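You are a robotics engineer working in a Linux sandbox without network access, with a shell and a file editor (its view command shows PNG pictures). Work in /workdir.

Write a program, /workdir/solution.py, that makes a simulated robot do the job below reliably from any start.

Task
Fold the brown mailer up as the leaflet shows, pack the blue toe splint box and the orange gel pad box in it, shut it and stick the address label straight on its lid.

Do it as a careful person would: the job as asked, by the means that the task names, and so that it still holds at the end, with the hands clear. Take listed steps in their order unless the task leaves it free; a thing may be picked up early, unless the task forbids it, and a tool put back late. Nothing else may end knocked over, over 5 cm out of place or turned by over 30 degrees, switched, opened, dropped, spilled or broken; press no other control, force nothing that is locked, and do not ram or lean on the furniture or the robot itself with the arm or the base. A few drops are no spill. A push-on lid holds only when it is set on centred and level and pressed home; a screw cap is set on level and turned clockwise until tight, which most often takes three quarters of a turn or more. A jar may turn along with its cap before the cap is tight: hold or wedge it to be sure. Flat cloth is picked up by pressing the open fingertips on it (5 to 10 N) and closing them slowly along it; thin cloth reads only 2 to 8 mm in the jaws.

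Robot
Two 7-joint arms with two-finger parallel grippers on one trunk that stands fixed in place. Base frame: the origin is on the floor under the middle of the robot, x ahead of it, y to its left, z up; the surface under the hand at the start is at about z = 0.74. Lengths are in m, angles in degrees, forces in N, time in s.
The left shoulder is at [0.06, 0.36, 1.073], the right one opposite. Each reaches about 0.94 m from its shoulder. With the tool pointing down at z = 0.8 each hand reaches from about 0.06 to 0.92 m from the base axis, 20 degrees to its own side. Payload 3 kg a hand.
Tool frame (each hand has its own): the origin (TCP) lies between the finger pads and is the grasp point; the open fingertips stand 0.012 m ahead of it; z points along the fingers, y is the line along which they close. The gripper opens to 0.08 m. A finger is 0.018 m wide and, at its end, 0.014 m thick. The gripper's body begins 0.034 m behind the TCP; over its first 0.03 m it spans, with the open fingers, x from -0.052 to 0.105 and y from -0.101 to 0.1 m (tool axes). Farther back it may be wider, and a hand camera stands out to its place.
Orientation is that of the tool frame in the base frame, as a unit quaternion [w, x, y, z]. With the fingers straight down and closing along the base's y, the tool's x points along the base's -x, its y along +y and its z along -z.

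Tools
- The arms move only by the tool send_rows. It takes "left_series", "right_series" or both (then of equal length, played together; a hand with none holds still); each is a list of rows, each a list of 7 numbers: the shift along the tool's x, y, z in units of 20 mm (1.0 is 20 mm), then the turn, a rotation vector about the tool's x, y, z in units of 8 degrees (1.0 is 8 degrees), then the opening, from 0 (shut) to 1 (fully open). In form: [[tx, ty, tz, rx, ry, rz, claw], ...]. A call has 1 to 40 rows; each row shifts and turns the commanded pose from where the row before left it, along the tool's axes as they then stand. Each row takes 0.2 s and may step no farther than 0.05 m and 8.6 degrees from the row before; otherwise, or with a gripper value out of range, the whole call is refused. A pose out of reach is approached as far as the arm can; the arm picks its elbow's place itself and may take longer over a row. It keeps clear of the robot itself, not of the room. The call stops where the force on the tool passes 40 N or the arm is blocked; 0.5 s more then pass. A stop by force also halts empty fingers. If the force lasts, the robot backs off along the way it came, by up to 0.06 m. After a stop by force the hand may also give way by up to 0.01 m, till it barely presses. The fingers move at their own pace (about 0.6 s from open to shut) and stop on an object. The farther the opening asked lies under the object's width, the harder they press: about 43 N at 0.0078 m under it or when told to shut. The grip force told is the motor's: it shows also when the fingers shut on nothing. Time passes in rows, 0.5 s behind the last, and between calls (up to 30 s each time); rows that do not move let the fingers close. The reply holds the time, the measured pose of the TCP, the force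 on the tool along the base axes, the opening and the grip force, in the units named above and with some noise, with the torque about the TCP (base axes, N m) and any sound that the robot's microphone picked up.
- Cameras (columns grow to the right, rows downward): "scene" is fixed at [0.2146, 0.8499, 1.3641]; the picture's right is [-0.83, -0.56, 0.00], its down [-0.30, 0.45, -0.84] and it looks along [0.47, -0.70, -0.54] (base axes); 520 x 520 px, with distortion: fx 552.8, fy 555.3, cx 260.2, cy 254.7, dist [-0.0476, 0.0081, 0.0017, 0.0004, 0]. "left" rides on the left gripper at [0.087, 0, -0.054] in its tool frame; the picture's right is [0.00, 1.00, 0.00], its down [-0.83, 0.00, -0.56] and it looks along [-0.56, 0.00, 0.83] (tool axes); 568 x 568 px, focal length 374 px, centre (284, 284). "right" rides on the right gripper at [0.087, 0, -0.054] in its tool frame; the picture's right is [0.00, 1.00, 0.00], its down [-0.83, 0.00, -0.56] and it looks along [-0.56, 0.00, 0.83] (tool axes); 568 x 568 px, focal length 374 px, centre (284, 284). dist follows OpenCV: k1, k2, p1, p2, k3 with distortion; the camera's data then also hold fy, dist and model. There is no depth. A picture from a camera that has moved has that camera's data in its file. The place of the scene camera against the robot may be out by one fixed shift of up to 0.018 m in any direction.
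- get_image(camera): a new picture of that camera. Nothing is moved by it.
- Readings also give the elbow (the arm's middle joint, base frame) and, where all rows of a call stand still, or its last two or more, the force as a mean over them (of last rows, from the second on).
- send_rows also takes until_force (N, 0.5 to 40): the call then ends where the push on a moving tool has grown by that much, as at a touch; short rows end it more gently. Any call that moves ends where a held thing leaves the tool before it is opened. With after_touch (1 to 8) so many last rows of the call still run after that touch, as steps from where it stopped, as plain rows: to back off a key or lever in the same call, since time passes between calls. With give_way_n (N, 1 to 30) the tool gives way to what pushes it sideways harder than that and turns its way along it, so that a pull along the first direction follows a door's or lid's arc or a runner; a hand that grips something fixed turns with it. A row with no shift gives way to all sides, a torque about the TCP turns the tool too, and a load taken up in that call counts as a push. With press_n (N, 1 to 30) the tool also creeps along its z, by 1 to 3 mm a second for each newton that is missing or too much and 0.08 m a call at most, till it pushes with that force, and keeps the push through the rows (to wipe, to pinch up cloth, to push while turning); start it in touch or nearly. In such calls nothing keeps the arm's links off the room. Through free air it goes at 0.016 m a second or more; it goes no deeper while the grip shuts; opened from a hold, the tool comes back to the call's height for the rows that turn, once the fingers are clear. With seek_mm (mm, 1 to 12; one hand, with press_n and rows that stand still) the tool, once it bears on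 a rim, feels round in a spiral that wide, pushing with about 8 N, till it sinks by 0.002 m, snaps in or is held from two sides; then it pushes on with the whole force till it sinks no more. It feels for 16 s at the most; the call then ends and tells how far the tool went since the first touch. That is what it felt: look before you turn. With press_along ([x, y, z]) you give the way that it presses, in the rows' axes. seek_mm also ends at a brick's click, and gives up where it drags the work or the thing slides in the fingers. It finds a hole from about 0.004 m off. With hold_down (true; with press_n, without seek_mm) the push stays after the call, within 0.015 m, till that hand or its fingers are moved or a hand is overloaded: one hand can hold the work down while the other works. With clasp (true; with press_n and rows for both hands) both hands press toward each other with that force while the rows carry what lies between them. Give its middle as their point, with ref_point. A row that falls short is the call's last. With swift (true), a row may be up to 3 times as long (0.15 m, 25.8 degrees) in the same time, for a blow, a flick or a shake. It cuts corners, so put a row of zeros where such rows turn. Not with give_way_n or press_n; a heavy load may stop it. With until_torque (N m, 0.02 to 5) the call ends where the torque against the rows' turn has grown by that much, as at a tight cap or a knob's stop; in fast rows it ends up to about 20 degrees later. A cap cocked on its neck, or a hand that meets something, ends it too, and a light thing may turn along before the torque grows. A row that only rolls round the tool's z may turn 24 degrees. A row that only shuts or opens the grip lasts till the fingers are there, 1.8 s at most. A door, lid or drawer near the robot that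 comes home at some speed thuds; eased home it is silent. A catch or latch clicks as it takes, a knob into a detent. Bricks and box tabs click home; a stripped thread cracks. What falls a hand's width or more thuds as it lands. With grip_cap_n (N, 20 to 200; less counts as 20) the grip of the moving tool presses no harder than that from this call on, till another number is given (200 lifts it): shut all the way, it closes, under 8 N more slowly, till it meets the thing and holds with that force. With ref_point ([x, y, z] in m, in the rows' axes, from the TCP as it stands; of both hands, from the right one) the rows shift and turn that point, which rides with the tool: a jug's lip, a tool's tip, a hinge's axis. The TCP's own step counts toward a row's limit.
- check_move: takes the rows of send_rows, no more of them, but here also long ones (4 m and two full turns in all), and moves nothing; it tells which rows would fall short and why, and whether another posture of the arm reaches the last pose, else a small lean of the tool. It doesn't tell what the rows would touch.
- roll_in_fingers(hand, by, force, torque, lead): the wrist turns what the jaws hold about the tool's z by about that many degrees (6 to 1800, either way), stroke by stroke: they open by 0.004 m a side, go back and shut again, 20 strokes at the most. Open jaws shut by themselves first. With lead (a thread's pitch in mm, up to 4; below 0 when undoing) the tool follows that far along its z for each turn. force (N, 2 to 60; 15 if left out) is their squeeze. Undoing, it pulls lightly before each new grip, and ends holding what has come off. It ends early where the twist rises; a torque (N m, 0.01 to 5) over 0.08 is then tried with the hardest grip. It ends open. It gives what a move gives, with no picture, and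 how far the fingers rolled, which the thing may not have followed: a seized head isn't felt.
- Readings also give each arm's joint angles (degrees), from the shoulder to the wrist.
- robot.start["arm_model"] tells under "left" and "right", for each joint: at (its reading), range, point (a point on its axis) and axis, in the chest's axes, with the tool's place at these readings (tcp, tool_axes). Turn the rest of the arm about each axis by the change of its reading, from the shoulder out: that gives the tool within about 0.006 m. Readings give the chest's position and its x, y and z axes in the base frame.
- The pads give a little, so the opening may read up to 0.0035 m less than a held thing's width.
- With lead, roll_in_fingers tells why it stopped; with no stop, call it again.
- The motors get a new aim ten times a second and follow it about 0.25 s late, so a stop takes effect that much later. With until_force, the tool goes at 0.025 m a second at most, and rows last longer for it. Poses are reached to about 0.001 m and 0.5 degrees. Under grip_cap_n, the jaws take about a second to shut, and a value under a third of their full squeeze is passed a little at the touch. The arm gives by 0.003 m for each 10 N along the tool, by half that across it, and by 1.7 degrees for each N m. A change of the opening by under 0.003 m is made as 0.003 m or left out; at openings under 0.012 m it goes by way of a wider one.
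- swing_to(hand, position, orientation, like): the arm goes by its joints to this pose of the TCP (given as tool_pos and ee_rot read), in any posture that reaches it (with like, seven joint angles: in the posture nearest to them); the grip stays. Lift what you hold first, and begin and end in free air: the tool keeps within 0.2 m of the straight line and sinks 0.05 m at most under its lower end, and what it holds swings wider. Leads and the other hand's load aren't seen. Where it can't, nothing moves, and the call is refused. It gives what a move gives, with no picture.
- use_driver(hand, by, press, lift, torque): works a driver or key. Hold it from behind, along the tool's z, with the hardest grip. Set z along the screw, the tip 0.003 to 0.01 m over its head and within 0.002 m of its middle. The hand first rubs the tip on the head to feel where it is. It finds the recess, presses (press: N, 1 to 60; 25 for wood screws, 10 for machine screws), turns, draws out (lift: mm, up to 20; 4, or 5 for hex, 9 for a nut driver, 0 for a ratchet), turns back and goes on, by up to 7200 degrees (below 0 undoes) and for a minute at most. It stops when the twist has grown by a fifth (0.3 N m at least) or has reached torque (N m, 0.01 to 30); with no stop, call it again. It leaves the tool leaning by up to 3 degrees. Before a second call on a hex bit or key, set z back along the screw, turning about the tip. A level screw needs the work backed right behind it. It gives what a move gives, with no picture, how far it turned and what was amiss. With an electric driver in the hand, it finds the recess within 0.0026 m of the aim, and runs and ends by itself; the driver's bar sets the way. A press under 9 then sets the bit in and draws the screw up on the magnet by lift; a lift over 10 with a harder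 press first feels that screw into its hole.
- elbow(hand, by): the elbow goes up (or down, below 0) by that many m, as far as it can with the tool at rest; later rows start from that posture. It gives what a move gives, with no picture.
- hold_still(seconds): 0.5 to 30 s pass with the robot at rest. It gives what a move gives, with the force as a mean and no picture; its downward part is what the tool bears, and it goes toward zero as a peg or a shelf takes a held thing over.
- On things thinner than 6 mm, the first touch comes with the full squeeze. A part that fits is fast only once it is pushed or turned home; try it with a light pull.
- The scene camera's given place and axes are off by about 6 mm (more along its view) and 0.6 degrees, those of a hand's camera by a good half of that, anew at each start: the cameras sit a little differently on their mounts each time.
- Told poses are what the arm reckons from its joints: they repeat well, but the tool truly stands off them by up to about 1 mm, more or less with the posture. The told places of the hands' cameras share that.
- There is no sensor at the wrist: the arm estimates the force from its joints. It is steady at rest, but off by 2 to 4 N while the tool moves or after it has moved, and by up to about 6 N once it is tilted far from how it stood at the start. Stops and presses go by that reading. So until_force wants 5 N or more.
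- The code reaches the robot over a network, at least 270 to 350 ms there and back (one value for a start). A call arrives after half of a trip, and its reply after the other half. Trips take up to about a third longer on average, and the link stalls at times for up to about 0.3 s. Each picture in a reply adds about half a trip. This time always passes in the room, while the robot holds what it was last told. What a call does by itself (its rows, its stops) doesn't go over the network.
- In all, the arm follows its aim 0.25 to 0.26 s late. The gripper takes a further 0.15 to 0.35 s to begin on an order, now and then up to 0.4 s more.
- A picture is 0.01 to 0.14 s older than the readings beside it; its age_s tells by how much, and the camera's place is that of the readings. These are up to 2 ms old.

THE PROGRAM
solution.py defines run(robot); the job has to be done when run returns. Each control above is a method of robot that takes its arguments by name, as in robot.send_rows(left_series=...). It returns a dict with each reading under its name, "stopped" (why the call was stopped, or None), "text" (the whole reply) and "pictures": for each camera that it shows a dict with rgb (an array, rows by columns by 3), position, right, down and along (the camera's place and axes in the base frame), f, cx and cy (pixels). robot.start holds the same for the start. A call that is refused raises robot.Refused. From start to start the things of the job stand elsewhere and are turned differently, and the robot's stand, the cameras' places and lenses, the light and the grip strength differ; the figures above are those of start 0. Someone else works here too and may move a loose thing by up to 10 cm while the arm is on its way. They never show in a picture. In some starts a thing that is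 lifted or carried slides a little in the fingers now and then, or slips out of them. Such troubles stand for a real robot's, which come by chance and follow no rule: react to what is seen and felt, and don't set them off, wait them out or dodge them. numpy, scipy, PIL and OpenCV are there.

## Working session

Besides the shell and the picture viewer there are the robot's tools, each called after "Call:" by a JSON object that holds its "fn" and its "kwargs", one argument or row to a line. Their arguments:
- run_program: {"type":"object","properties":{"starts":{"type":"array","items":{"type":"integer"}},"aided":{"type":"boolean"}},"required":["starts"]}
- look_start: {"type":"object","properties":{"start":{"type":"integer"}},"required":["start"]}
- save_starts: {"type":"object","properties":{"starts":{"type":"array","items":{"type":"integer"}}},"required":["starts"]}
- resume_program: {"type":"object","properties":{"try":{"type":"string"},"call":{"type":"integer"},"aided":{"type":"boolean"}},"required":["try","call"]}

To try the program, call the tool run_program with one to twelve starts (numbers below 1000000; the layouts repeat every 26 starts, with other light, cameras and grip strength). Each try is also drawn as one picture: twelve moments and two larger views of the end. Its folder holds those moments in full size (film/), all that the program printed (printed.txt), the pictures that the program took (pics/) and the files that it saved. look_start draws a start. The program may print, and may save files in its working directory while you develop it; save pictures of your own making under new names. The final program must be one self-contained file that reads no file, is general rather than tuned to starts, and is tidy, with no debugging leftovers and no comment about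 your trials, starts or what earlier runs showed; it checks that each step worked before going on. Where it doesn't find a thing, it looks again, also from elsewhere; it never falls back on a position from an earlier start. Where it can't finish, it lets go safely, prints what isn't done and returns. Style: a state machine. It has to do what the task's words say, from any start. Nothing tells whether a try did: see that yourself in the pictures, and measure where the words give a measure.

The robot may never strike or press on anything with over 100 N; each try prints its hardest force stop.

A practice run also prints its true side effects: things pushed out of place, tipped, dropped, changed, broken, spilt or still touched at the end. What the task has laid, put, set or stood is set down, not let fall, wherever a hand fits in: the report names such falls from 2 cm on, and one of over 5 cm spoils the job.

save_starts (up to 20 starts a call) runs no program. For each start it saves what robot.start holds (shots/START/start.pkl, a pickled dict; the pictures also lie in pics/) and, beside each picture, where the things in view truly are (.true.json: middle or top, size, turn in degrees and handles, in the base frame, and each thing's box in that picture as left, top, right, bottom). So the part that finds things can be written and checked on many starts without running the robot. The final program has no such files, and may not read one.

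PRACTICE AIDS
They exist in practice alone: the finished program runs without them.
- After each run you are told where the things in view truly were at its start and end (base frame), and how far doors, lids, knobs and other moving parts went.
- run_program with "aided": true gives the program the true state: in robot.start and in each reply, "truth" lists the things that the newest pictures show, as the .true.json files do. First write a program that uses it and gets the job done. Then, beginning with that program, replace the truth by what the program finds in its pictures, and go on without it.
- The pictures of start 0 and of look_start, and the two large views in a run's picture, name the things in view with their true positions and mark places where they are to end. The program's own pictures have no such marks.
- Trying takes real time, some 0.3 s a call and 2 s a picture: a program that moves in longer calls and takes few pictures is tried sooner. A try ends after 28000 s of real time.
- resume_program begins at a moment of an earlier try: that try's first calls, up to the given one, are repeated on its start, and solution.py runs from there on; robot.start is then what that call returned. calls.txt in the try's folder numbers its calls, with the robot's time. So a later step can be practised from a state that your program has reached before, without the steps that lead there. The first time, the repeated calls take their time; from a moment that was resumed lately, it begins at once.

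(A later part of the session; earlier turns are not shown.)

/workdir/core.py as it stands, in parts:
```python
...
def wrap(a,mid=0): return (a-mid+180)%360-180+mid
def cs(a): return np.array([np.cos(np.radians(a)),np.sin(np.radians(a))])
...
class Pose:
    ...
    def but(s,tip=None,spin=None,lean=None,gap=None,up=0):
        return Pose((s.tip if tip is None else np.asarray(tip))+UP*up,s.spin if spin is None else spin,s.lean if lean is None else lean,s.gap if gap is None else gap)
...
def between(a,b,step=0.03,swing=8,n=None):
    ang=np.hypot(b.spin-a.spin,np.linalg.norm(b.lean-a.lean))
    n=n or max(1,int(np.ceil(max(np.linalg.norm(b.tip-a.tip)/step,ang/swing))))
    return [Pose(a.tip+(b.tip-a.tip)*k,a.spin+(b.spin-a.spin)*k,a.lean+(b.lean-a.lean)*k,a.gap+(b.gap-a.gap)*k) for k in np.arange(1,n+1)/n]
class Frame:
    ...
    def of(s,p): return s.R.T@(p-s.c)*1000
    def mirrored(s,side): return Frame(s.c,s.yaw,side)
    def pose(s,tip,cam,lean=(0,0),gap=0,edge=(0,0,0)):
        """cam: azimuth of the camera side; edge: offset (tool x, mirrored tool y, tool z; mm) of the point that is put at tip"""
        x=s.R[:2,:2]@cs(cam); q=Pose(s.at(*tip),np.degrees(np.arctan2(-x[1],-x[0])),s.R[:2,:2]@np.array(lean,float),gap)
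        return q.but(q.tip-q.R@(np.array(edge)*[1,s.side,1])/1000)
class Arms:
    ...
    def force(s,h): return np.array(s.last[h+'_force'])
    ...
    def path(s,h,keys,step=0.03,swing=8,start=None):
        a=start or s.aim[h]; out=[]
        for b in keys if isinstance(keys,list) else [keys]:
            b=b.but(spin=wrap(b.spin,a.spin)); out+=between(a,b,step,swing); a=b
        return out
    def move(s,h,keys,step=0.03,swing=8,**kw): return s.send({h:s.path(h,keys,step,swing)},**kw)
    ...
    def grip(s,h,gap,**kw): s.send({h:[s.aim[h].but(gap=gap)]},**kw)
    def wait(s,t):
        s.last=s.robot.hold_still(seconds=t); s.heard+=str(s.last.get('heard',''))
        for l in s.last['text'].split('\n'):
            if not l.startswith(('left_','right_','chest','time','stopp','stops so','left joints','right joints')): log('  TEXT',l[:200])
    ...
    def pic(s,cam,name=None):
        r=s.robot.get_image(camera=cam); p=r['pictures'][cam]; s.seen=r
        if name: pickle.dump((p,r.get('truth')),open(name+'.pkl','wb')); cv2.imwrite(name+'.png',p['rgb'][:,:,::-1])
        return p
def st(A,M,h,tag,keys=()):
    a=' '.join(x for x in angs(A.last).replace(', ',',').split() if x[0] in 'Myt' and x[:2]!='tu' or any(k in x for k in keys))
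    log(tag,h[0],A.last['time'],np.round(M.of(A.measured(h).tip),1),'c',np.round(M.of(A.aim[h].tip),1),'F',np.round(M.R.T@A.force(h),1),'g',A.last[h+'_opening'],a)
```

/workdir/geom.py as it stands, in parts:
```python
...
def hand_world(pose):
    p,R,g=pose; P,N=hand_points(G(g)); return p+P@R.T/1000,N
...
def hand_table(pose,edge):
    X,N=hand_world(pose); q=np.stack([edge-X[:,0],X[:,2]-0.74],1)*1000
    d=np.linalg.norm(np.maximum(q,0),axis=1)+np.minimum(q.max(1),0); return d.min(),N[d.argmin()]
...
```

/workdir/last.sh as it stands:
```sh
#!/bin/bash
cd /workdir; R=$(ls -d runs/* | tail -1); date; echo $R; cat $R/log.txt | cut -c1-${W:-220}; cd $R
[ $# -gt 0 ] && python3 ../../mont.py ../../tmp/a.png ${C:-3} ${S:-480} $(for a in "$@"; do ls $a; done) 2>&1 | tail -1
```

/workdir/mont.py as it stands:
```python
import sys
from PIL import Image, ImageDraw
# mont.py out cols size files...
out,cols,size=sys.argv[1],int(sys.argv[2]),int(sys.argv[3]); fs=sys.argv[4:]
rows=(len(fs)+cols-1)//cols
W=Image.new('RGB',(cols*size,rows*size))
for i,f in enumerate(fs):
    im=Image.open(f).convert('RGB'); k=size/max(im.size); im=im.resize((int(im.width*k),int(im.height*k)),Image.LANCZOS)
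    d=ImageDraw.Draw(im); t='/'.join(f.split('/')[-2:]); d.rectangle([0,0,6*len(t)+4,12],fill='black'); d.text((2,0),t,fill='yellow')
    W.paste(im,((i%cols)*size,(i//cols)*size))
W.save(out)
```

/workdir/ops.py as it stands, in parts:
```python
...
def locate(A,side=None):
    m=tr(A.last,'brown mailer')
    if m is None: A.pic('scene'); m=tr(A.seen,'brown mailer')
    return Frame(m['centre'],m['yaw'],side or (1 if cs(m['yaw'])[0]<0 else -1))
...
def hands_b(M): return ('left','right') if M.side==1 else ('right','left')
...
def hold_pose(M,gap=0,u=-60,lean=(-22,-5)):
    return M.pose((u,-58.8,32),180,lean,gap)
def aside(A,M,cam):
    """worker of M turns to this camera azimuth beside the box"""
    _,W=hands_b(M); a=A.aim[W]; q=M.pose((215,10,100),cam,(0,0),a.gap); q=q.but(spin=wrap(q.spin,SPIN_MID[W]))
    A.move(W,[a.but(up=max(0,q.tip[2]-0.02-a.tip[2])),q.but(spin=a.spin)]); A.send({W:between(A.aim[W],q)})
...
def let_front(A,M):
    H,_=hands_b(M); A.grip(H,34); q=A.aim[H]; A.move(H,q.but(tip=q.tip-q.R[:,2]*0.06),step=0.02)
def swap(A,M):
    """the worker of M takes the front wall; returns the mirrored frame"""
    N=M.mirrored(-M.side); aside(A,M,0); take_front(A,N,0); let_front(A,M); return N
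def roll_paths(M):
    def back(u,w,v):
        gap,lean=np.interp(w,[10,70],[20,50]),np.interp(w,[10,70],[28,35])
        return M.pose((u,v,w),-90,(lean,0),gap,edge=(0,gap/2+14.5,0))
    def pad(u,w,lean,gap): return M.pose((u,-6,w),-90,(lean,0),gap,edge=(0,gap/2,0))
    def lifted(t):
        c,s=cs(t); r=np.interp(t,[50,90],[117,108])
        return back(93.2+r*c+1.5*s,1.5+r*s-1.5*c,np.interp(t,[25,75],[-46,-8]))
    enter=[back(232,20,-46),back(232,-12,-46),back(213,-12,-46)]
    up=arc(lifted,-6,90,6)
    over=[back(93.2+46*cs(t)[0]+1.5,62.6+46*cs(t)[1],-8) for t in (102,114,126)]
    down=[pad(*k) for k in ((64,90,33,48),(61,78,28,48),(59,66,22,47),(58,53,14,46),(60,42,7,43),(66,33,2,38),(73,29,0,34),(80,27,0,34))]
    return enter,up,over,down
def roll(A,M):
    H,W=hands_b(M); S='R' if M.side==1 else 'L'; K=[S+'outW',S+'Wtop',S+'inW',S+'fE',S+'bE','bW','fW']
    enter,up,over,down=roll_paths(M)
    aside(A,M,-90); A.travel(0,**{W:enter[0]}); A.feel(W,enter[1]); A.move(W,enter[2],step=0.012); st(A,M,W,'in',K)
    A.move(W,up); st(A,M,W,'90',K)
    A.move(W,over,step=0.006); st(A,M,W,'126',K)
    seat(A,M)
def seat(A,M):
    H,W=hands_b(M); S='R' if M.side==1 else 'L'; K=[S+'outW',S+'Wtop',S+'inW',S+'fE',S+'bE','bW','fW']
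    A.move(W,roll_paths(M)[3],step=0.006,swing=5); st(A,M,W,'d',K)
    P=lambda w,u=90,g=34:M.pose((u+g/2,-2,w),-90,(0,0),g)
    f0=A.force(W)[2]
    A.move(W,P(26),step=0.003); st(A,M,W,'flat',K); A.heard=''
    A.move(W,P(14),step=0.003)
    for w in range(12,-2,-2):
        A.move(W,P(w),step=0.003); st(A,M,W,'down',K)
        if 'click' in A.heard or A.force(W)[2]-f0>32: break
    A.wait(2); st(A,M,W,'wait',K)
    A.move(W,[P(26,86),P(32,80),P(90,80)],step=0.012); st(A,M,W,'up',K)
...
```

Call:
{"fn": "resume_program", "kwargs": {
  "try": "042_start9",
  "call": 155,
  "aided": true
}}

```text
start 9: the program crashed; ended at 467 s after 9 calls; force stops 1, the hardest at 42 N; side effects: parcel front is still touched; parcel right inner is still touched; parcel right roll is still touched; picture: runs/049_start9/film.png
truly, at the start (base frame, m): brown mailer middle [0.536, 0.162, 0.741], turned -81.0 degrees; blue toe splint box middle [0.604, 0.457, 0.749], turned 46.0 degrees; brown mailer inside top [0.54, 0.163, 0.743], turned -81.0 degrees; orange gel pad box middle [0.804, 0.395, 0.748], turned 15.0 degrees; address label middle [0.719, -0.194, 0.815], turned -58.0 degrees; brown mailer left inner wall middle [0.507, 0.351, 0.741], turned to 0.0 degrees (shut 90.0, open 0.0); brown mailer left wall top middle [0.512, 0.318, 0.741], turned to 0.0 degrees (shut 90.0, open 0.0); brown mailer left outer wall middle [0.517, 0.285, 0.741], turned to -0.0 degrees (shut 90.0, open 0.0); brown mailer left back ear middle [0.603, 0.289, 0.741], turned to 0.0 degrees (shut 90.0, open 0.0); brown mailer left front ear middle [0.434, 0.263, 0.741], turned to -0.0 degrees (shut 90.0, open 0.0); brown mailer right inner wall middle [0.565, -0.027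, 0.741], turned to 0.0 degrees (shut 90.0, open 0.0); brown mailer right wall top middle [0.56, 0.006, 0.741], turned to 0.0 degrees (shut 90.0, open 0.0); brown mailer right outer wall middle [0.555, 0.04, 0.741], turned to -0.0 degrees (shut 90.0, open 0.0); brown mailer right back ear middle [0.638, 0.062, 0.741], turned to 0.0 degrees (shut 90.0, open 0.0); brown mailer left lid wing middle [0.691, 0.292, 0.741], turned to 0.0 degrees (shut 90.0, open 0.0); label feeder middle [0.755, -0.172, 0.777], turned -58.0 degrees
truly, at the end (base frame, m): brown mailer middle [0.428, 0.075, 0.742], turned -91.0 degrees; blue toe splint box middle [0.604, 0.457, 0.749], turned 46.0 degrees; orange gel pad box middle [0.804, 0.395, 0.748], turned 15.0 degrees; address label middle [0.719, -0.194, 0.815], turned -58.0 degrees; brown mailer right outer wall middle [0.428, -0.019, 0.772], turned to 89.2 degrees (shut 90.0, open 0.0); brown mailer right inner wall middle [0.428, -0.006, 0.776], turned to 102.5 degrees (shut 90.0, open 0.0); brown mailer right wall top middle [0.428, -0.017, 0.804], turned to 64.7 degrees (shut 90.0, open 0.0); brown mailer right front ear middle [0.393, -0.015, 0.773], turned to 89.4 degrees (shut 90.0, open 0.0); brown mailer right back ear middle [0.464, -0.016, 0.774], turned to 89.3 degrees (shut 90.0, open 0.0); brown mailer left front ear middle [0.395, 0.166, 0.773], turned to 86.2 degrees (shut 90.0, open 0.0); brown mailer front wall middle [0.369, 0.075, 0.772], turned to 84.2 degrees (shut 90.0, open 0.0); brown mailer left outer wall middle [0.43, 0.199, 0.742], turned to 0.3 degrees (shut 90.0, open 0.0); brown mailer back wall middle [0.49, 0.074, 0.772], turned to 81.1 degrees (shut 90.0, open 0.0); brown mailer right lid wing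 middle [0.537, -0.01, 0.843], turned to 85.6 degrees (shut 90.0, open 0.0); brown mailer lid middle [0.545, 0.073, 0.823], turned to -59.0 degrees (shut 90.0, open 0.0); brown mailer left lid wing middle [0.538, 0.157, 0.844], turned to 85.5 degrees (shut 90.0, open 0.0)
truly, parts that move: brown mailer left inner wall turns from 90 (shut) to 0 (open) degrees: 0 at the start, 0 to 0 on the way, 0 at the end; brown mailer left wall top turns from 90 (shut) to 0 (open) degrees: 0 at the start, 0 to 0 on the way, -0 at the end; brown mailer left outer wall turns from 90 (shut) to 0 (open) degrees: -0 at the start, -0 to 0.3 on the way, 0.3 at the end; brown mailer left back ear turns from 90 (shut) to 0 (open) degrees: 0 at the start, 0 to 81.2 on the way, 81.2 at the end; brown mailer left front ear turns from 90 (shut) to 0 (open) degrees: -0 at the start, -0 to 86.2 on the way, 86.2 at the end; brown mailer right inner wall turns from 90 (shut) to 0 (open) degrees: 0 at the start, 0 to 114.8 on the way, 102.5 at the end; brown mailer right wall top turns from 90 (shut) to 0 (open) degrees: 0 at the start, 0 to 65.7 on the way, 64.7 at the end; brown mailer right outer wall turns from 90 (shut) to 0 (open) degrees: -0 at the start, -0 to 90.5 on the way, 89.2 at the end
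Traceback (most recent call last):
  File "solution.py", line 5, in run
    seat(A,M); log(A.heard); M=swap(A,M); roll(A,M); let_front(A,M); aside(A,M.mirrored(1),-90); A.pic('scene','end')
    ~~~~^^^^^
  File "/workdir/ops.py", line 123, in seat
    A.move(W,P(w),step=0.003); st(A,M,W,'down',K)
    ~~~~~~^^^^^^^^^^^^^^^^^^^
  File "/workdir/core.py", line 78, in move
    def move(s,h,keys,step=0.03,swing=8,**kw): return s.send({h:s.path(h,keys,step,swing)},**kw)
                                                      ~~~~~~^^^^^^^^^^^^^^^^^^^^^^^^^^^^^^^^^^^^
  File "/workdir/core.py", line 70, in send
    if 'limit' in s.last['stopped'] or not('until_force' in kw): raise Halt(s.last['stopped'])
                                                                 ^^^^^^^^^^^^^^^^^^^^^^^^^^^^^
core.Halt: stopped in row 1 (right hand): the force on the tool passed its limit at 42 N (the readings are from after the stop); the commanded pose is now the measured one
```

```bash
cd /workdir && ./last.sh
```

```text
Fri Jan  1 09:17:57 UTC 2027
runs/049_start9
d r 457.0 [91.6 -5.9 30.7] c [97. -6. 27.] F [-9.8 -3.   5.6] g 0.0354 M[0.428,0.076,0.742] y-90 t0 bW=77.5 fW=84.5 RbE=89.1 RfE=89.3 RinW=102.9 RoutW=88.9 RWtop=52.7
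flat r 458.7 [99.3 -4.4 29. ] c [107.  -2.  26.] F [-16.5  -7.    4.5] g 0.0363 M[0.429,0.074,0.742] y-90 t0 bW=78.1 fW=83.5 RbE=89.3 RfE=89.4 RinW=111.9 RoutW=89.4 RWtop=51.1
down r 461.6 [98.8 -1.9 21.2] c [107.  -2.  12.] F [-12.7  -5.7  17.4] g 0.0359 M[0.428,0.074,0.742] y-91 t0 bW=79.4 fW=84.1 RbE=89.3 RfE=89.4 RinW=113.6 RoutW=89.5 RWtop=52.7
down r 462.6 [98.9 -1.8 21. ] c [107.  -2.  10.] F [-11.2  -6.6  22.9] g 0.0352 M[0.428,0.074,0.742] y-91 t0 bW=79.8 fW=84 RbE=89.3 RfE=89.4 RinW=111.8 RoutW=89.4 RWtop=55.5
down r 463.7 [98.8 -1.7 20.7] c [107.  -2.   8.] F [-10.3  -7.9  27.8] g 0.0348 M[0.428,0.074,0.742] y-91 t0 bW=80.1 fW=84 RbE=89.3 RfE=89.4 RinW=109.2 RoutW=89.3 RWtop=58.6
down r 464.8 [98.6 -1.6 20.4] c [107.  -2.   6.] F [-11.2  -7.9  31.8] g 0.0348 M[0.429,0.075,0.742] y-91 t0 bW=80.5 fW=84 RbE=89.3 RfE=89.4 RinW=105.8 RoutW=89.2 RWtop=62.2
down r 465.9 [98.6 -1.7 20.2] c [107.  -2.   4.] F [-10.6  -8.7  34.1] g 0.0345 M[0.429,0.075,0.742] y-91 t0 bW=80.8 fW=84 RbE=89.3 RfE=89.4 RinW=102.4 RoutW=89.1 RWtop=65.7
STOP stopped in row 1 (right hand): the force on the tool passed its limit at 42 N (the reading
```

```bash
cd /workdir && ls runs/049_start9/film && tail -12 runs/049_start9/calls.txt
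```

```text
00_450s.png
01_450s.png
02_450s.png
03_450s.png
04_450s.png
05_450s.png
06_467s.png
07_467s.png
08_467s.png
09_467s.png
10_467s.png
11_467s.png
153 447.9 s send_rows
154 450.5 s send_rows
155 452.6 s send_rows
156 457.0 s send_rows
157 458.7 s send_rows
158 460.5 s send_rows
159 461.6 s send_rows
160 462.6 s send_rows
161 463.7 s send_rows
162 464.8 s send_rows
163 465.9 s send_rows
164 467.0 s send_rows
```

View /workdir/runs/049_start9/film.png

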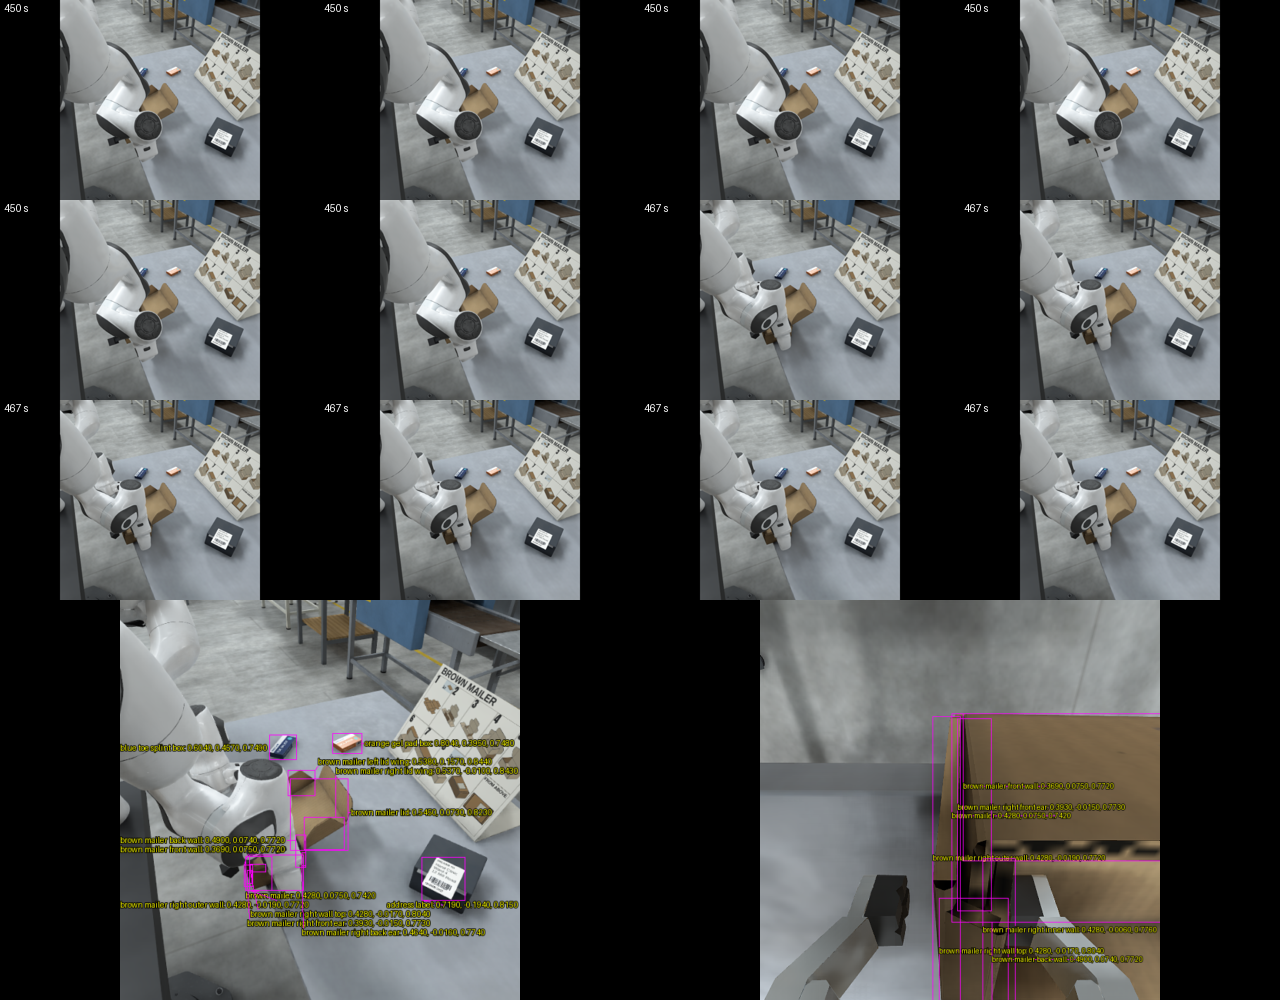

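```bash
cd /workdir && cat > solution.py <<'E'
import sys; sys.path.insert(0,'/workdir')
from ops import *
def run(robot):
    A=Arms(robot); M=locate(A,1); H,W=hands_b(M)
    S='R'; K=[S+'outW',S+'Wtop',S+'inW',S+'fE',S+'bE','bW','fW']
    for q in roll_paths(M)[3]: A.move(W,q,step=0.006,swing=5); st(A,M,W,'d',K)
    for t in (2,5,10): A.wait(t); st(A,M,W,'wait',K); log(M.R.T@A.last[W+'_moment'],M.R.T@A.force(H))
    P=lambda w,u=90,g=34:M.pose((u+g/2,-2,w),-90,(0,0),g)
    A.move(W,P(27,70),step=0.003); st(A,M,W,'back',K)
    for u in (74,77,80,83,86,89):
        A.move(W,P(27,u),step=0.003); st(A,M,W,u,K)
    for t in (2,5,10): A.wait(t); st(A,M,W,'wait',K)
    A.grip(W,0); st(A,M,W,'pinch',K)
E
sed -i 's/^    A.grip(W,0).*$//' solution.py
```

```text
(no output)
```

Call:
{"fn": "resume_program", "kwargs": {
  "try": "042_start9",
  "call": 155,
  "aided": true
}}

```text
start 9: the program ran to its end; ended at 513 s after 21 calls; force stops 0; side effects: parcel front is still touched; parcel right inner is still touched; picture: runs/050_start9/film.png
truly, at the start (base frame, m): brown mailer middle [0.536, 0.162, 0.741], turned -81.0 degrees; blue toe splint box middle [0.604, 0.457, 0.749], turned 46.0 degrees; brown mailer inside top [0.54, 0.163, 0.743], turned -81.0 degrees; orange gel pad box middle [0.804, 0.395, 0.748], turned 15.0 degrees; address label middle [0.719, -0.194, 0.815], turned -58.0 degrees; brown mailer left inner wall middle [0.507, 0.351, 0.741], turned to 0.0 degrees (shut 90.0, open 0.0); brown mailer left wall top middle [0.512, 0.318, 0.741], turned to 0.0 degrees (shut 90.0, open 0.0); brown mailer left outer wall middle [0.517, 0.285, 0.741], turned to -0.0 degrees (shut 90.0, open 0.0); brown mailer left back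 ear middle [0.603, 0.289, 0.741], turned to 0.0 degrees (shut 90.0, open 0.0); brown mailer left front ear middle [0.434, 0.263, 0.741], turned to -0.0 degrees (shut 90.0, open 0.0); brown mailer right inner wall middle [0.565, -0.027, 0.741], turned to 0.0 degrees (shut 90.0, open 0.0); brown mailer right wall top middle [0.56, 0.006, 0.741], turned to 0.0 degrees (shut 90.0, open 0.0); brown mailer right outer wall middle [0.555, 0.04, 0.741], turned to -0.0 degrees (shut 90.0, open 0.0); brown mailer right back ear middle [0.638, 0.062, 0.741], turned to 0.0 degrees (shut 90.0, open 0.0); brown mailer left lid wing middle [0.691, 0.292, 0.741], turned to 0.0 degrees (shut 90.0, open 0.0); label feeder middle [0.755, -0.172, 0.777], turned -58.0 degrees
truly, at the end (base frame, m): brown mailer middle [0.427, 0.077, 0.742], turned -91.0 degrees; blue toe splint box middle [0.604, 0.457, 0.749], turned 46.0 degrees; orange gel pad box middle [0.804, 0.395, 0.748], turned 15.0 degrees; address label middle [0.719, -0.194, 0.815], turned -58.0 degrees; brown mailer right outer wall middle [0.426, -0.016, 0.774], turned to 90.4 degrees (shut 90.0, open 0.0); brown mailer right inner wall middle [0.426, -0.01, 0.777], turned to 119.2 degrees (shut 90.0, open 0.0); brown mailer right wall top middle [0.426, -0.013, 0.806], turned to 60.4 degrees (shut 90.0, open 0.0); brown mailer right front ear middle [0.392, -0.013, 0.774], turned to 89.9 degrees (shut 90.0, open 0.0); brown mailer right back ear middle [0.462, -0.013, 0.775], turned to 89.9 degrees (shut 90.0, open 0.0); brown mailer left front ear middle [0.394, 0.169, 0.773], turned to 86.2 degrees (shut 90.0, open 0.0); brown mailer front wall middle [0.368, 0.078, 0.773], turned to 84.7 degrees (shut 90.0, open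 0.0); brown mailer left outer wall middle [0.428, 0.201, 0.742], turned to 0.4 degrees (shut 90.0, open 0.0); brown mailer back wall middle [0.488, 0.076, 0.772], turned to 81.7 degrees (shut 90.0, open 0.0); brown mailer right lid wing middle [0.535, -0.008, 0.845], turned to 85.6 degrees (shut 90.0, open 0.0); brown mailer lid middle [0.543, 0.076, 0.823], turned to -59.1 degrees (shut 90.0, open 0.0); brown mailer left lid wing middle [0.536, 0.16, 0.844], turned to 85.5 degrees (shut 90.0, open 0.0)
truly, parts that move: brown mailer left inner wall turns from 90 (shut) to 0 (open) degrees: 0 at the start, 0 to 0 on the way, 0 at the end; brown mailer left wall top turns from 90 (shut) to 0 (open) degrees: 0 at the start, 0 to 0 on the way, -0 at the end; brown mailer left outer wall turns from 90 (shut) to 0 (open) degrees: -0 at the start, -0 to 0.4 on the way, 0.4 at the end; brown mailer left back ear turns from 90 (shut) to 0 (open) degrees: 0 at the start, 0 to 81.2 on the way, 81.2 at the end; brown mailer left front ear turns from 90 (shut) to 0 (open) degrees: -0 at the start, -0 to 86.2 on the way, 86.2 at the end; brown mailer right inner wall turns from 90 (shut) to 0 (open) degrees: 0 at the start, 0 to 120.6 on the way, 119.2 at the end; brown mailer right wall top turns from 90 (shut) to 0 (open) degrees: 0 at the start, 0 to 68.8 on the way, 60.4 at the end; brown mailer right outer wall turns from 90 (shut) to 0 (open) degrees: -0 at the start, -0 to 91.5 on the way, 90.4 at the end
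```

```bash
cd /workdir && ./last.sh
```

```text
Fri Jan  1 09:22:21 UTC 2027
runs/050_start9
d r 454.2 [84.1 -6.1 76.8] c [84.1 -6.  76.9] F [ 2.4 -1.5  0.5] g 0.0493 M[0.43,0.08,0.742] y-89 t1 fW=84 RbE=95.4 RfE=103.9 RinW=12.2 RoutW=91.5 RWtop=38.8
d r 455.4 [82.1 -6.4 67.4] c [82.2 -6.  66.7] F [ 0.6 -1.1  2.2] g 0.0495 M[0.428,0.079,0.742] y-90 t0 bW=76.6 fW=84.3 RbE=95.2 RfE=90.1 RinW=12.4 RoutW=90.4 RWtop=55.9
d r 457.2 [80.9 -5.6 58.1] c [80.8 -6.  57.2] F [-0.6 -1.9  2.2] g 0.0469 M[0.429,0.079,0.742] y-90 t0 bW=77.1 fW=84.5 RbE=95.8 RfE=89.4 RinW=21.8 RoutW=89.1 RWtop=68.8
d r 458.4 [80.  -5.5 49.3] c [80.3 -6.  47.4] F [ 0.3 -0.3  4.4] g 0.0466 M[0.428,0.079,0.742] y-90 t0 bW=77.4 fW=84.6 RbE=97.7 RfE=92.6 RinW=47.7 RoutW=90.6 RWtop=64.3
d r 459.7 [80.6 -5.4 40.5] c [81.3 -6.  39.4] F [-0.2 -0.5  2.7] g 0.044 M[0.428,0.079,0.742] y-90 t0 bW=77.4 fW=84.7 RbE=94.3 RfE=89.6 RinW=69.8 RoutW=90.1 RWtop=60.3
d r 461.4 [84.2 -6.  33.9] c [85.  -6.  32.3] F [-1.4 -1.2  2.7] g 0.0383 M[0.428,0.078,0.742] y-90 t0 bW=77.5 fW=84.7 RbE=89 RfE=89.3 RinW=88.1 RoutW=88.3 RWtop=57
d r 462.7 [87.8 -6.2 31. ] c [90. -6. 29.] F [-3.9 -2.9  5.1] g 0.0356 M[0.427,0.078,0.742] y-90 t0 bW=77.8 fW=84.7 RbE=89.1 RfE=89.3 RinW=97.6 RoutW=88.7 RWtop=55.2
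d r 464.5 [92.8 -6.6 28.9] c [97. -6. 27.] F [-8.5 -2.7  3.2] g 0.0337 M[0.427,0.076,0.742] y-91 t0 bW=78.2 fW=84.6 RbE=89.2 RfE=89.4 RinW=106.8 RoutW=89.1 RWtop=52.3
wait r 467.4 [94.4 -6.5 27.9] c [97. -6. 27.] F [-6.1 -1.9  1.5] g 0.0334 M[0.427,0.076,0.742] y-91 t0 bW=79.1 fW=84.5 RbE=89.3 RfE=89.4 RinW=110.2 RoutW=89.4 RWtop=52.6
[ 0.04 -0.05  0.12] [5.9 1.1 1.7]
wait r 473.3 [95.8 -6.1 27.1] c [97. -6. 27.] F [-3.8 -1.2  0. ] g 0.0332 M[0.427,0.077,0.742] y-91 t0 bW=80.2 fW=84.5 RbE=89.4 RfE=89.5 RinW=111.1 RoutW=89.5 RWtop=55.6
[ 0.06 -0.11  0.12] [3.2 0.8 2.1]
wait r 484.2 [96.3 -6.3 26.8] c [97. -6. 27.] F [-2.8 -0.7 -0.2] g 0.033 M[0.427,0.078,0.742] y-91 t0 bW=81 fW=84.8 RbE=89.4 RfE=89.5 RinW=112.2 RoutW=89.7 RWtop=57
[ 0.08 -0.13  0.12] [1.9 0.3 2.3]
back r 485.8 [86.9 -2.5 27. ] c [87. -2. 27.] F [-1.4 -1.5  1.1] g 0.033 M[0.428,0.079,0.742] y-90 t0 bW=81 fW=84.6 RbE=89.2 RfE=89.3 RinW=101.7 RoutW=88.8 RWtop=55.6
74 r 487.2 [91.1 -2.1 26.7] c [91. -2. 27.] F [-2.1 -1.   0.2] g 0.033 M[0.428,0.078,0.742] y-90 t0 bW=81 fW=84.5 RbE=89.3 RfE=89.4 RinW=106.9 RoutW=89.2 RWtop=55.5
77 r 488.4 [93.3 -1.8 26.6] c [94. -2. 27.] F [-2.  -1.   0.3] g 0.033 M[0.428,0.078,0.742] y-90 t0 bW=81 fW=84.5 RbE=89.4 RfE=89.4 RinW=109.8 RoutW=89.5 RWtop=55.5
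80 r 489.7 [96.3 -2.4 26.7] c [97. -2. 27.] F [-2.  -0.8 -0.1] g 0.033 M[0.427,0.078,0.742] y-90 t0 bW=81 fW=84.5 RbE=89.5 RfE=89.5 RinW=113.1 RoutW=89.7 RWtop=55.7
83 r 491.0 [99.8 -2.  26.2] c [100.  -2.  27.] F [-2.2 -0.9 -0.6] g 0.033 M[0.428,0.078,0.742] y-90 t0 bW=81.1 fW=84.5 RbE=89.6 RfE=89.6 RinW=117.5 RoutW=90.1 RWtop=56.6
86 r 492.1 [102.1  -2.2  26.2] c [103.  -2.  27.] F [-2.3 -0.8 -0.6] g 0.033 M[0.427,0.078,0.742] y-90 t0 bW=81.1 fW=84.6 RbE=89.9 RfE=89.9 RinW=119.9 RoutW=90.4 RWtop=57.2
89 r 493.3 [104.4  -2.7  26.2] c [106.  -2.  27.] F [-5.  -1.5 -0.6] g 0.0334 M[0.427,0.077,0.742] y-91 t0 bW=81.2 fW=84.6 RbE=90 RfE=90 RinW=120.6 RoutW=90.5 RWtop=58.5
wait r 496.2 [104.5  -2.6  26.1] c [106.  -2.  27.] F [-4.9 -1.6 -0.5] g 0.0334 M[0.427,0.077,0.742] y-91 t0 bW=81.4 fW=84.6 RbE=90 RfE=89.9 RinW=119.6 RoutW=90.4 RWtop=59.9
wait r 502.1 [104.5  -2.6  26.2] c [106.  -2.  27.] F [-5.  -1.7 -0.9] g 0.0334 M[0.427,0.077,0.742] y-91 t0 bW=81.6 fW=84.6 RbE=89.9 RfE=89.9 RinW=119.3 RoutW=90.4 RWtop=60.2
wait r 513.0 [104.5  -2.6  26.2] c [106.  -2.  27.] F [-4.9 -1.6 -0.7] g 0.0334 M[0.427,0.077,0.742] y-91 t0 bW=81.7 fW=84.7 RbE=89.9 RfE=89.9 RinW=119.2 RoutW=90.4 RWtop=60.4
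```

```bash
cd /workdir && python3 - <<'E'
s=open('ops.py').read()
s=s.replace("(66,33,2,38),(73,29,0,34),(80,27,0,34))]","(66,33,2,38),(73,28,0,34))]")
s=s.replace("""    f0=A.force(W)[2]
    A.move(W,P(26),step=0.003)""","""    A.grip(W,0); A.wait(8); st(A,M,W,'pinch',K); A.grip(W,34); st(A,M,W,'open',K)
    f0=A.force(W)[2]
    A.move(W,P(26),step=0.003)""")
open('ops.py','w').write(s)
E
cat > solution.py <<'E'
import sys; sys.path.insert(0,'/workdir')
from ops import *
def run(robot):
    A=Arms(robot); M=locate(A,1)
    seat(A,M); log(A.heard); M=swap(A,M); roll(A,M); let_front(A,M); aside(A,M.mirrored(1),-90); A.pic('scene','end')
E
```

```text
(no output)
```

Call:
{"fn": "resume_program", "kwargs": {
  "try": "042_start9",
  "call": 155,
  "aided": true
}}

```text
start 9: the program crashed; ended at 505 s after 24 calls; force stops 1, the hardest at 40 N; side effects: parcel front is still touched; picture: runs/051_start9/film.png
truly, at the start (base frame, m): brown mailer middle [0.536, 0.162, 0.741], turned -81.0 degrees; blue toe splint box middle [0.604, 0.457, 0.749], turned 46.0 degrees; brown mailer inside top [0.54, 0.163, 0.743], turned -81.0 degrees; orange gel pad box middle [0.804, 0.395, 0.748], turned 15.0 degrees; address label middle [0.719, -0.194, 0.815], turned -58.0 degrees; brown mailer left inner wall middle [0.507, 0.351, 0.741], turned to 0.0 degrees (shut 90.0, open 0.0); brown mailer left wall top middle [0.512, 0.318, 0.741], turned to 0.0 degrees (shut 90.0, open 0.0); brown mailer left outer wall middle [0.517, 0.285, 0.741], turned to -0.0 degrees (shut 90.0, open 0.0); brown mailer left back ear middle [0.603, 0.289, 0.741], turned to 0.0 degrees (shut 90.0, open 0.0); brown mailer left front ear middle [0.434, 0.263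, 0.741], turned to -0.0 degrees (shut 90.0, open 0.0); brown mailer right inner wall middle [0.565, -0.027, 0.741], turned to 0.0 degrees (shut 90.0, open 0.0); brown mailer right wall top middle [0.56, 0.006, 0.741], turned to 0.0 degrees (shut 90.0, open 0.0); brown mailer right outer wall middle [0.555, 0.04, 0.741], turned to -0.0 degrees (shut 90.0, open 0.0); brown mailer right back ear middle [0.638, 0.062, 0.741], turned to 0.0 degrees (shut 90.0, open 0.0); brown mailer left lid wing middle [0.691, 0.292, 0.741], turned to 0.0 degrees (shut 90.0, open 0.0); label feeder middle [0.755, -0.172, 0.777], turned -58.0 degrees
truly, at the end (base frame, m): brown mailer middle [0.429, 0.078, 0.743], turned -90.0 degrees; blue toe splint box middle [0.604, 0.457, 0.749], turned 46.0 degrees; orange gel pad box middle [0.804, 0.395, 0.748], turned 15.0 degrees; address label middle [0.719, -0.194, 0.815], turned -58.0 degrees; brown mailer right front ear middle [0.394, -0.012, 0.772], turned to 89.5 degrees (shut 90.0, open 0.0); brown mailer right inner wall middle [0.427, -0.008, 0.774], turned to 91.4 degrees (shut 90.0, open 0.0); brown mailer front wall middle [0.37, 0.079, 0.772], turned to 86.8 degrees (shut 90.0, open 0.0); brown mailer right outer wall middle [0.427, -0.015, 0.773], turned to 89.5 degrees (shut 90.0, open 0.0); brown mailer right wall top middle [0.427, -0.012, 0.804], turned to 88.0 degrees (shut 90.0, open 0.0); brown mailer left inner wall middle [0.43, 0.269, 0.743], turned to -0.0 degrees (shut 90.0, open 0.0); brown mailer right back ear middle [0.46, -0.012, 0.774], turned to 89.5 degrees (shut 90.0, open 0.0); brown mailer left wall top middle [0.43, 0.236, 0.743], turned to -0.0 degrees (shut 90.0, open 0.0); brown mailer back wall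 middle [0.486, 0.078, 0.775], turned to 87.7 degrees (shut 90.0, open 0.0); brown mailer left outer wall middle [0.43, 0.202, 0.743], turned to 0.3 degrees (shut 90.0, open 0.0); brown mailer left front ear middle [0.396, 0.17, 0.772], turned to 86.1 degrees (shut 90.0, open 0.0); brown mailer right lid wing middle [0.523, -0.006, 0.852], turned to 85.6 degrees (shut 90.0, open 0.0)
truly, parts that move: brown mailer left inner wall turns from 90 (shut) to 0 (open) degrees: 0 at the start, 0 to 0 on the way, -0 at the end; brown mailer left wall top turns from 90 (shut) to 0 (open) degrees: 0 at the start, 0 to 0 on the way, -0 at the end; brown mailer left outer wall turns from 90 (shut) to 0 (open) degrees: -0 at the start, -0 to 0.3 on the way, 0.3 at the end; brown mailer left back ear turns from 90 (shut) to 0 (open) degrees: 0 at the start, 0 to 81.2 on the way, 81.2 at the end; brown mailer left front ear turns from 90 (shut) to 0 (open) degrees: -0 at the start, -0 to 86.2 on the way, 86.1 at the end; brown mailer right inner wall turns from 90 (shut) to 0 (open) degrees: 0 at the start, 0 to 123.3 on the way, 91.4 at the end; brown mailer right wall top turns from 90 (shut) to 0 (open) degrees: 0 at the start, 0 to 89.7 on the way, 88 at the end; brown mailer right outer wall turns from 90 (shut) to 0 (open) degrees: -0 at the start, -0 to 90.5 on the way, 89.5 at the end
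Traceback (most recent call last):
  File "solution.py", line 5, in run
    seat(A,M); log(A.heard); M=swap(A,M); roll(A,M); let_front(A,M); aside(A,M.mirrored(1),-90); A.pic('scene','end')
                                          ~~~~^^^^^
  File "/workdir/ops.py", line 111, in roll
    aside(A,M,-90); A.travel(0,**{W:enter[0]}); A.feel(W,enter[1]); A.move(W,enter[2],step=0.012); st(A,M,W,'in',K)
                                                ~~~~~~^^^^^^^^^^^^
  File "/workdir/core.py", line 98, in feel
    if not s.move(h,to,step=0.005,until_force=force): raise Halt('met something')
           ~~~~~~^^^^^^^^^^^^^^^^^^^^^^^^^^^^^^^^^^^
  File "/workdir/core.py", line 78, in move
    def move(s,h,keys,step=0.03,swing=8,**kw): return s.send({h:s.path(h,keys,step,swing)},**kw)
                                                      ~~~~~~^^^^^^^^^^^^^^^^^^^^^^^^^^^^^^^^^^^^
  File "/workdir/core.py", line 70, in send
    if 'limit' in s.last['stopped'] or not('until_force' in kw): raise Halt(s.last['stopped'])
                                                                 ^^^^^^^^^^^^^^^^^^^^^^^^^^^^^
core.Halt: stopped in row 3 (left hand): the force on the tool passed its limit at 40 N (the readings are from after the stop); the commanded pose is now the measured one
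```

```bash
cd /workdir && ./last.sh
```

```text
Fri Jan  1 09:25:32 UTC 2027
runs/051_start9
d r 456.6 [87.  -5.7 31.9] c [90. -6. 28.] F [-4.2 -2.2  7.3] g 0.0348 M[0.428,0.078,0.742] y-90 t0 bW=77.4 fW=84.6 RbE=89.1 RfE=89.3 RinW=97 RoutW=88.7 RWtop=54.6
pinch r 467.0 [90.7 -5.  29.1] c [90. -6. 28.] F [ 0.2 -2.   3.8] g 0.0088 M[0.428,0.079,0.742] y-90 t0 bW=81 fW=84.8 RbE=90 RfE=89.9 RinW=121.3 RoutW=90.4 RWtop=58.2
open r 468.4 [90.  -6.1 28.3] c [90. -6. 28.] F [-1.1 -2.4  1.5] g 0.0339 M[0.427,0.078,0.742] y-90 t0 bW=81.1 fW=84.6 RbE=89.3 RfE=89.4 RinW=108.5 RoutW=89.1 RWtop=50.6
flat r 470.5 [104.3  -2.7  26.4] c [107.  -2.  26.] F [-6.6 -3.9  0. ] g 0.0345 M[0.428,0.077,0.742] y-90 t0 bW=81.1 fW=84.4 RbE=90 RfE=90 RinW=122.2 RoutW=90.5 RWtop=55.9
down r 473.4 [104.   -1.6  20.1] c [107.  -2.  12.] F [-2.5 -4.8 18.2] g 0.0341 M[0.428,0.078,0.742] y-90 t0 bW=81.8 fW=84.4 RbE=89.7 RfE=89.7 RinW=114.4 RoutW=90.1 RWtop=65.1
down r 474.5 [103.7  -1.5  19.7] c [107.  -2.  10.] F [-1.1 -6.5 23.3] g 0.0339 M[0.428,0.078,0.742] y-90 t0 bW=82.1 fW=84.4 RbE=89.6 RfE=89.6 RinW=111.1 RoutW=90.1 RWtop=68.3
down r 475.5 [103.1  -1.4  19.1] c [107.  -2.   8.] F [-1.3 -7.9 27.3] g 0.0339 M[0.428,0.078,0.742] y-90 t0 bW=82.4 fW=84.4 RbE=89.6 RfE=89.6 RinW=106.2 RoutW=90.1 RWtop=72.8
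  TEXT heard: click, click
down r 476.6 [103.   -1.4  18.6] c [107.  -2.   6.] F [-2.  -7.6 29.6] g 0.0339 M[0.428,0.078,0.742] y-90 t0 bW=83 fW=84.4 RbE=89.6 RfE=89.6 RinW=99.2 RoutW=90 RWtop=80
wait r 479.4 [103.1  -1.2  17.5] c [107.  -2.   6.] F [-1.7 -6.8 26.9] g 0.0339 M[0.428,0.078,0.742] y-90 t0 bW=86.5 fW=84.8 RbE=89.5 RfE=89.5 RinW=90.7 RoutW=89.5 RWtop=89.7
up r 481.9 [96.6 -2.  89.7] c [97. -2. 90.] F [ 0.6 -0.8  0.1] g 0.0339 M[0.427,0.079,0.743] y-90 t2 fW=86.8 RbE=89.5 RfE=89.5 RinW=91.3 RoutW=89.5 RWtop=88
click, click
STOP stopped in row 3 (left hand): the force on the tool passed its limit at 40 N (the readings
```

View /workdir/runs/051_start9/film.png

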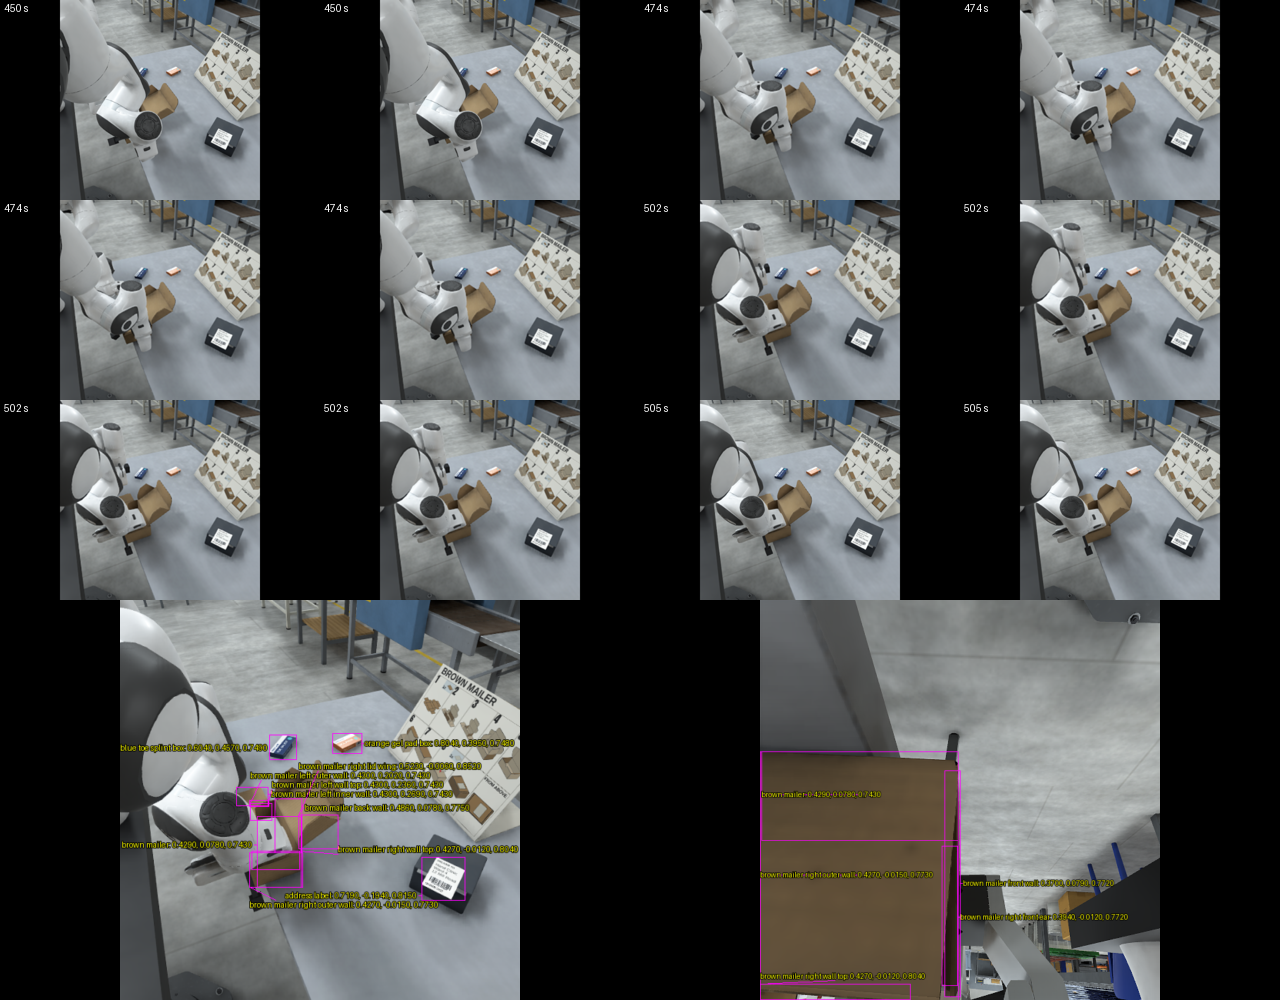

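```bash
cd /workdir && tail -16 runs/051_start9/calls.txt
```

```text
164 475.5 s send_rows
165 476.6 s send_rows
166 479.4 s hold_still
167 481.9 s send_rows
168 483.8 s send_rows
169 487.1 s send_rows
170 488.8 s send_rows
171 490.3 s send_rows
172 491.9 s send_rows
173 493.2 s send_rows
174 494.7 s send_rows
175 496.1 s send_rows
176 498.4 s send_rows
177 501.7 s send_rows
178 504.0 s send_rows
179 505.3 s send_rows
```

```bash
cd /workdir && cat > d5.py <<'E'
from ops import *
import geom
from geom import Dry, hand_table, hand_world
for side in (1,-1):
    M=Frame((0.429,0.079),-90,side); H,W=hands_b(M)
    enter,up,over,down=roll_paths(M)
    for q in between(enter[0],enter[1],0.005)+[enter[2]]+up[:6]:
        X,N=hand_world(q.t()); low=X[:,2]<0.741
        print(side,np.round(M.of(q.tip)),'%.1f %s'%hand_table(q.t(),0.40), 'max x low', X[low,0].max() if low.any() else None)
E
python3 d5.py; python3 - <<'E'
import json
print(open('/workdir/runs/051_start9/printed.txt').read()[-600:])
E
```

```text
1 [255. -46.   3.] -4.0 body max x low 0.4040000000000001
1 [255. -46.  -2.] -4.0 body max x low 0.4040000000000001
1 [255. -46.  -6.] -4.0 body max x low 0.4040000000000001
1 [254. -46. -10.] -4.0 body max x low 0.4040000000000001
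1 [254. -46. -15.] -4.0 body max x low 0.4040000000000001
1 [254. -46. -19.] -4.0 body max x low 0.4090000000000001
1 [254. -46. -24.] -5.8 body max x low 0.4090000000000001
1 [235. -46. -24.] -5.8 body max x low 0.4090000000000001
1 [232. -46. -12.] -4.0 body max x low 0.4040000000000001
1 [232. -46.   0.] -4.0 body max x low 0.4040000000000001
1 [232. -46.  10.] -0.1 body max x low 0.404
1 [232. -46.  20.] 7.0 body max x low None
1 [229. -46.  30.] 13.7 body max x low None
1 [226. -42.  38.] 18.6 pad- max x low None
-1 [255. -46.   3.] -4.0 body max x low 0.4039999999999999
-1 [255. -46.  -2.] -4.0 body max x low 0.4039999999999999
-1 [255. -46.  -6.] -4.0 body max x low 0.4039999999999999
-1 [254. -46. -10.] -4.0 body max x low 0.4039999999999999
-1 [254. -46. -15.] -4.0 body max x low 0.4039999999999999
-1 [254. -46. -19.] -4.0 body max x low 0.4089999999999999
-1 [254. -46. -24.] -5.8 body max x low 0.4089999999999999
-1 [235. -46. -24.] -5.8 body max x low 0.4089999999999999
-1 [232. -46. -12.] -4.0 body max x low 0.4039999999999999
-1 [232. -46.   0.] -4.0 body max x low 0.4039999999999999
-1 [232. -46.  10.] -0.1 body max x low 0.4039999999999999
-1 [232. -46.  20.] 7.0 body max x low None
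-1 [229. -46.  30.] 13.7 body max x low None
-1 [226. -42.  38.] 18.6 pad+ max x low None

    def move(s,h,keys,step=0.03,swing=8,**kw): return s.send({h:s.path(h,keys,step,swing)},**kw)
                                                      ~~~~~~^^^^^^^^^^^^^^^^^^^^^^^^^^^^^^^^^^^^
  File "/workdir/core.py", line 70, in send
    if 'limit' in s.last['stopped'] or not('until_force' in kw): raise Halt(s.last['stopped'])
                                                                 ^^^^^^^^^^^^^^^^^^^^^^^^^^^^^
core.Halt: stopped in row 3 (left hand): the force on the tool passed its limit at 40 N (the readings are from after the stop); the commanded pose is now the measured one
```

```bash
cd /workdir && python3 - <<'E'
s=open('ops.py').read()
s=s.replace("""        gap,lean=np.interp(w,[10,70],[20,50]),np.interp(w,[10,70],[28,35])
        return M.pose((u,v,w),-90,(lean,0),gap,edge=(0,gap/2+14.5,0))""","""        gap,lean,twist=(np.interp(w,[10,70],k) for k in ([20,50],[28,35],[-16,0]))
        return M.pose((u,v,w),twist-90,lean*cs(twist),gap,edge=(0,gap/2+14.5,0))""")
s=s.replace("np.interp(t,[25,75],[-46,-8])","np.interp(t,[25,75],[-45,-8])").replace("enter=[back(232,20,-46),back(232,-12,-46),back(213,-12,-46)]","enter=[back(234,20,-45),back(234,-12,-45),back(213,-12,-45)]")
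open('ops.py','w').write(s)
E
python3 d5.py | head -14; cat > solution.py <<'E'
import sys; sys.path.insert(0,'/workdir')
from ops import *
def run(robot):
    A=Arms(robot); M=locate(A,-1); A.aim['right']=hold_pose(M).but(spin=wrap(hold_pose(M).spin,A.aim['right'].spin)) if 0 else A.aim['right']
    roll(A,M); let_front(A,M); aside(A,M.mirrored(1),-90); A.pic('scene','end')
E
```

```text
1 [257. -51.   3.] 13.2 pad+ max x low 0.38474258090206626
1 [256. -51.  -2.] 11.0 pad+ max x low 0.3845810379454253
1 [256. -51.  -6.] 9.2 pad+ max x low 0.3895752302387252
1 [256. -51. -10.] 7.5 pad+ max x low 0.39162025471425704
1 [255. -51. -15.] 7.3 pad+ max x low 0.3926562613716872
1 [255. -51. -19.] 7.3 pad+ max x low 0.3927149374979786
1 [255. -51. -24.] 7.3 pad+ max x low 0.3926513552634449
1 [234. -51. -24.] 7.3 pad+ max x low 0.3926513552634449
1 [231. -51. -12.] 7.3 pad+ max x low 0.3926513552634449
1 [231. -51.   0.] 12.0 pad+ max x low 0.38435762067056406
1 [232. -50.  10.] 15.3 pad- max x low 0.38340857101940595
1 [231. -49.  20.] 16.0 pad- max x low None
1 [229. -48.  30.] 16.7 body max x low None
1 [226. -43.  38.] 19.3 pad- max x low None
```

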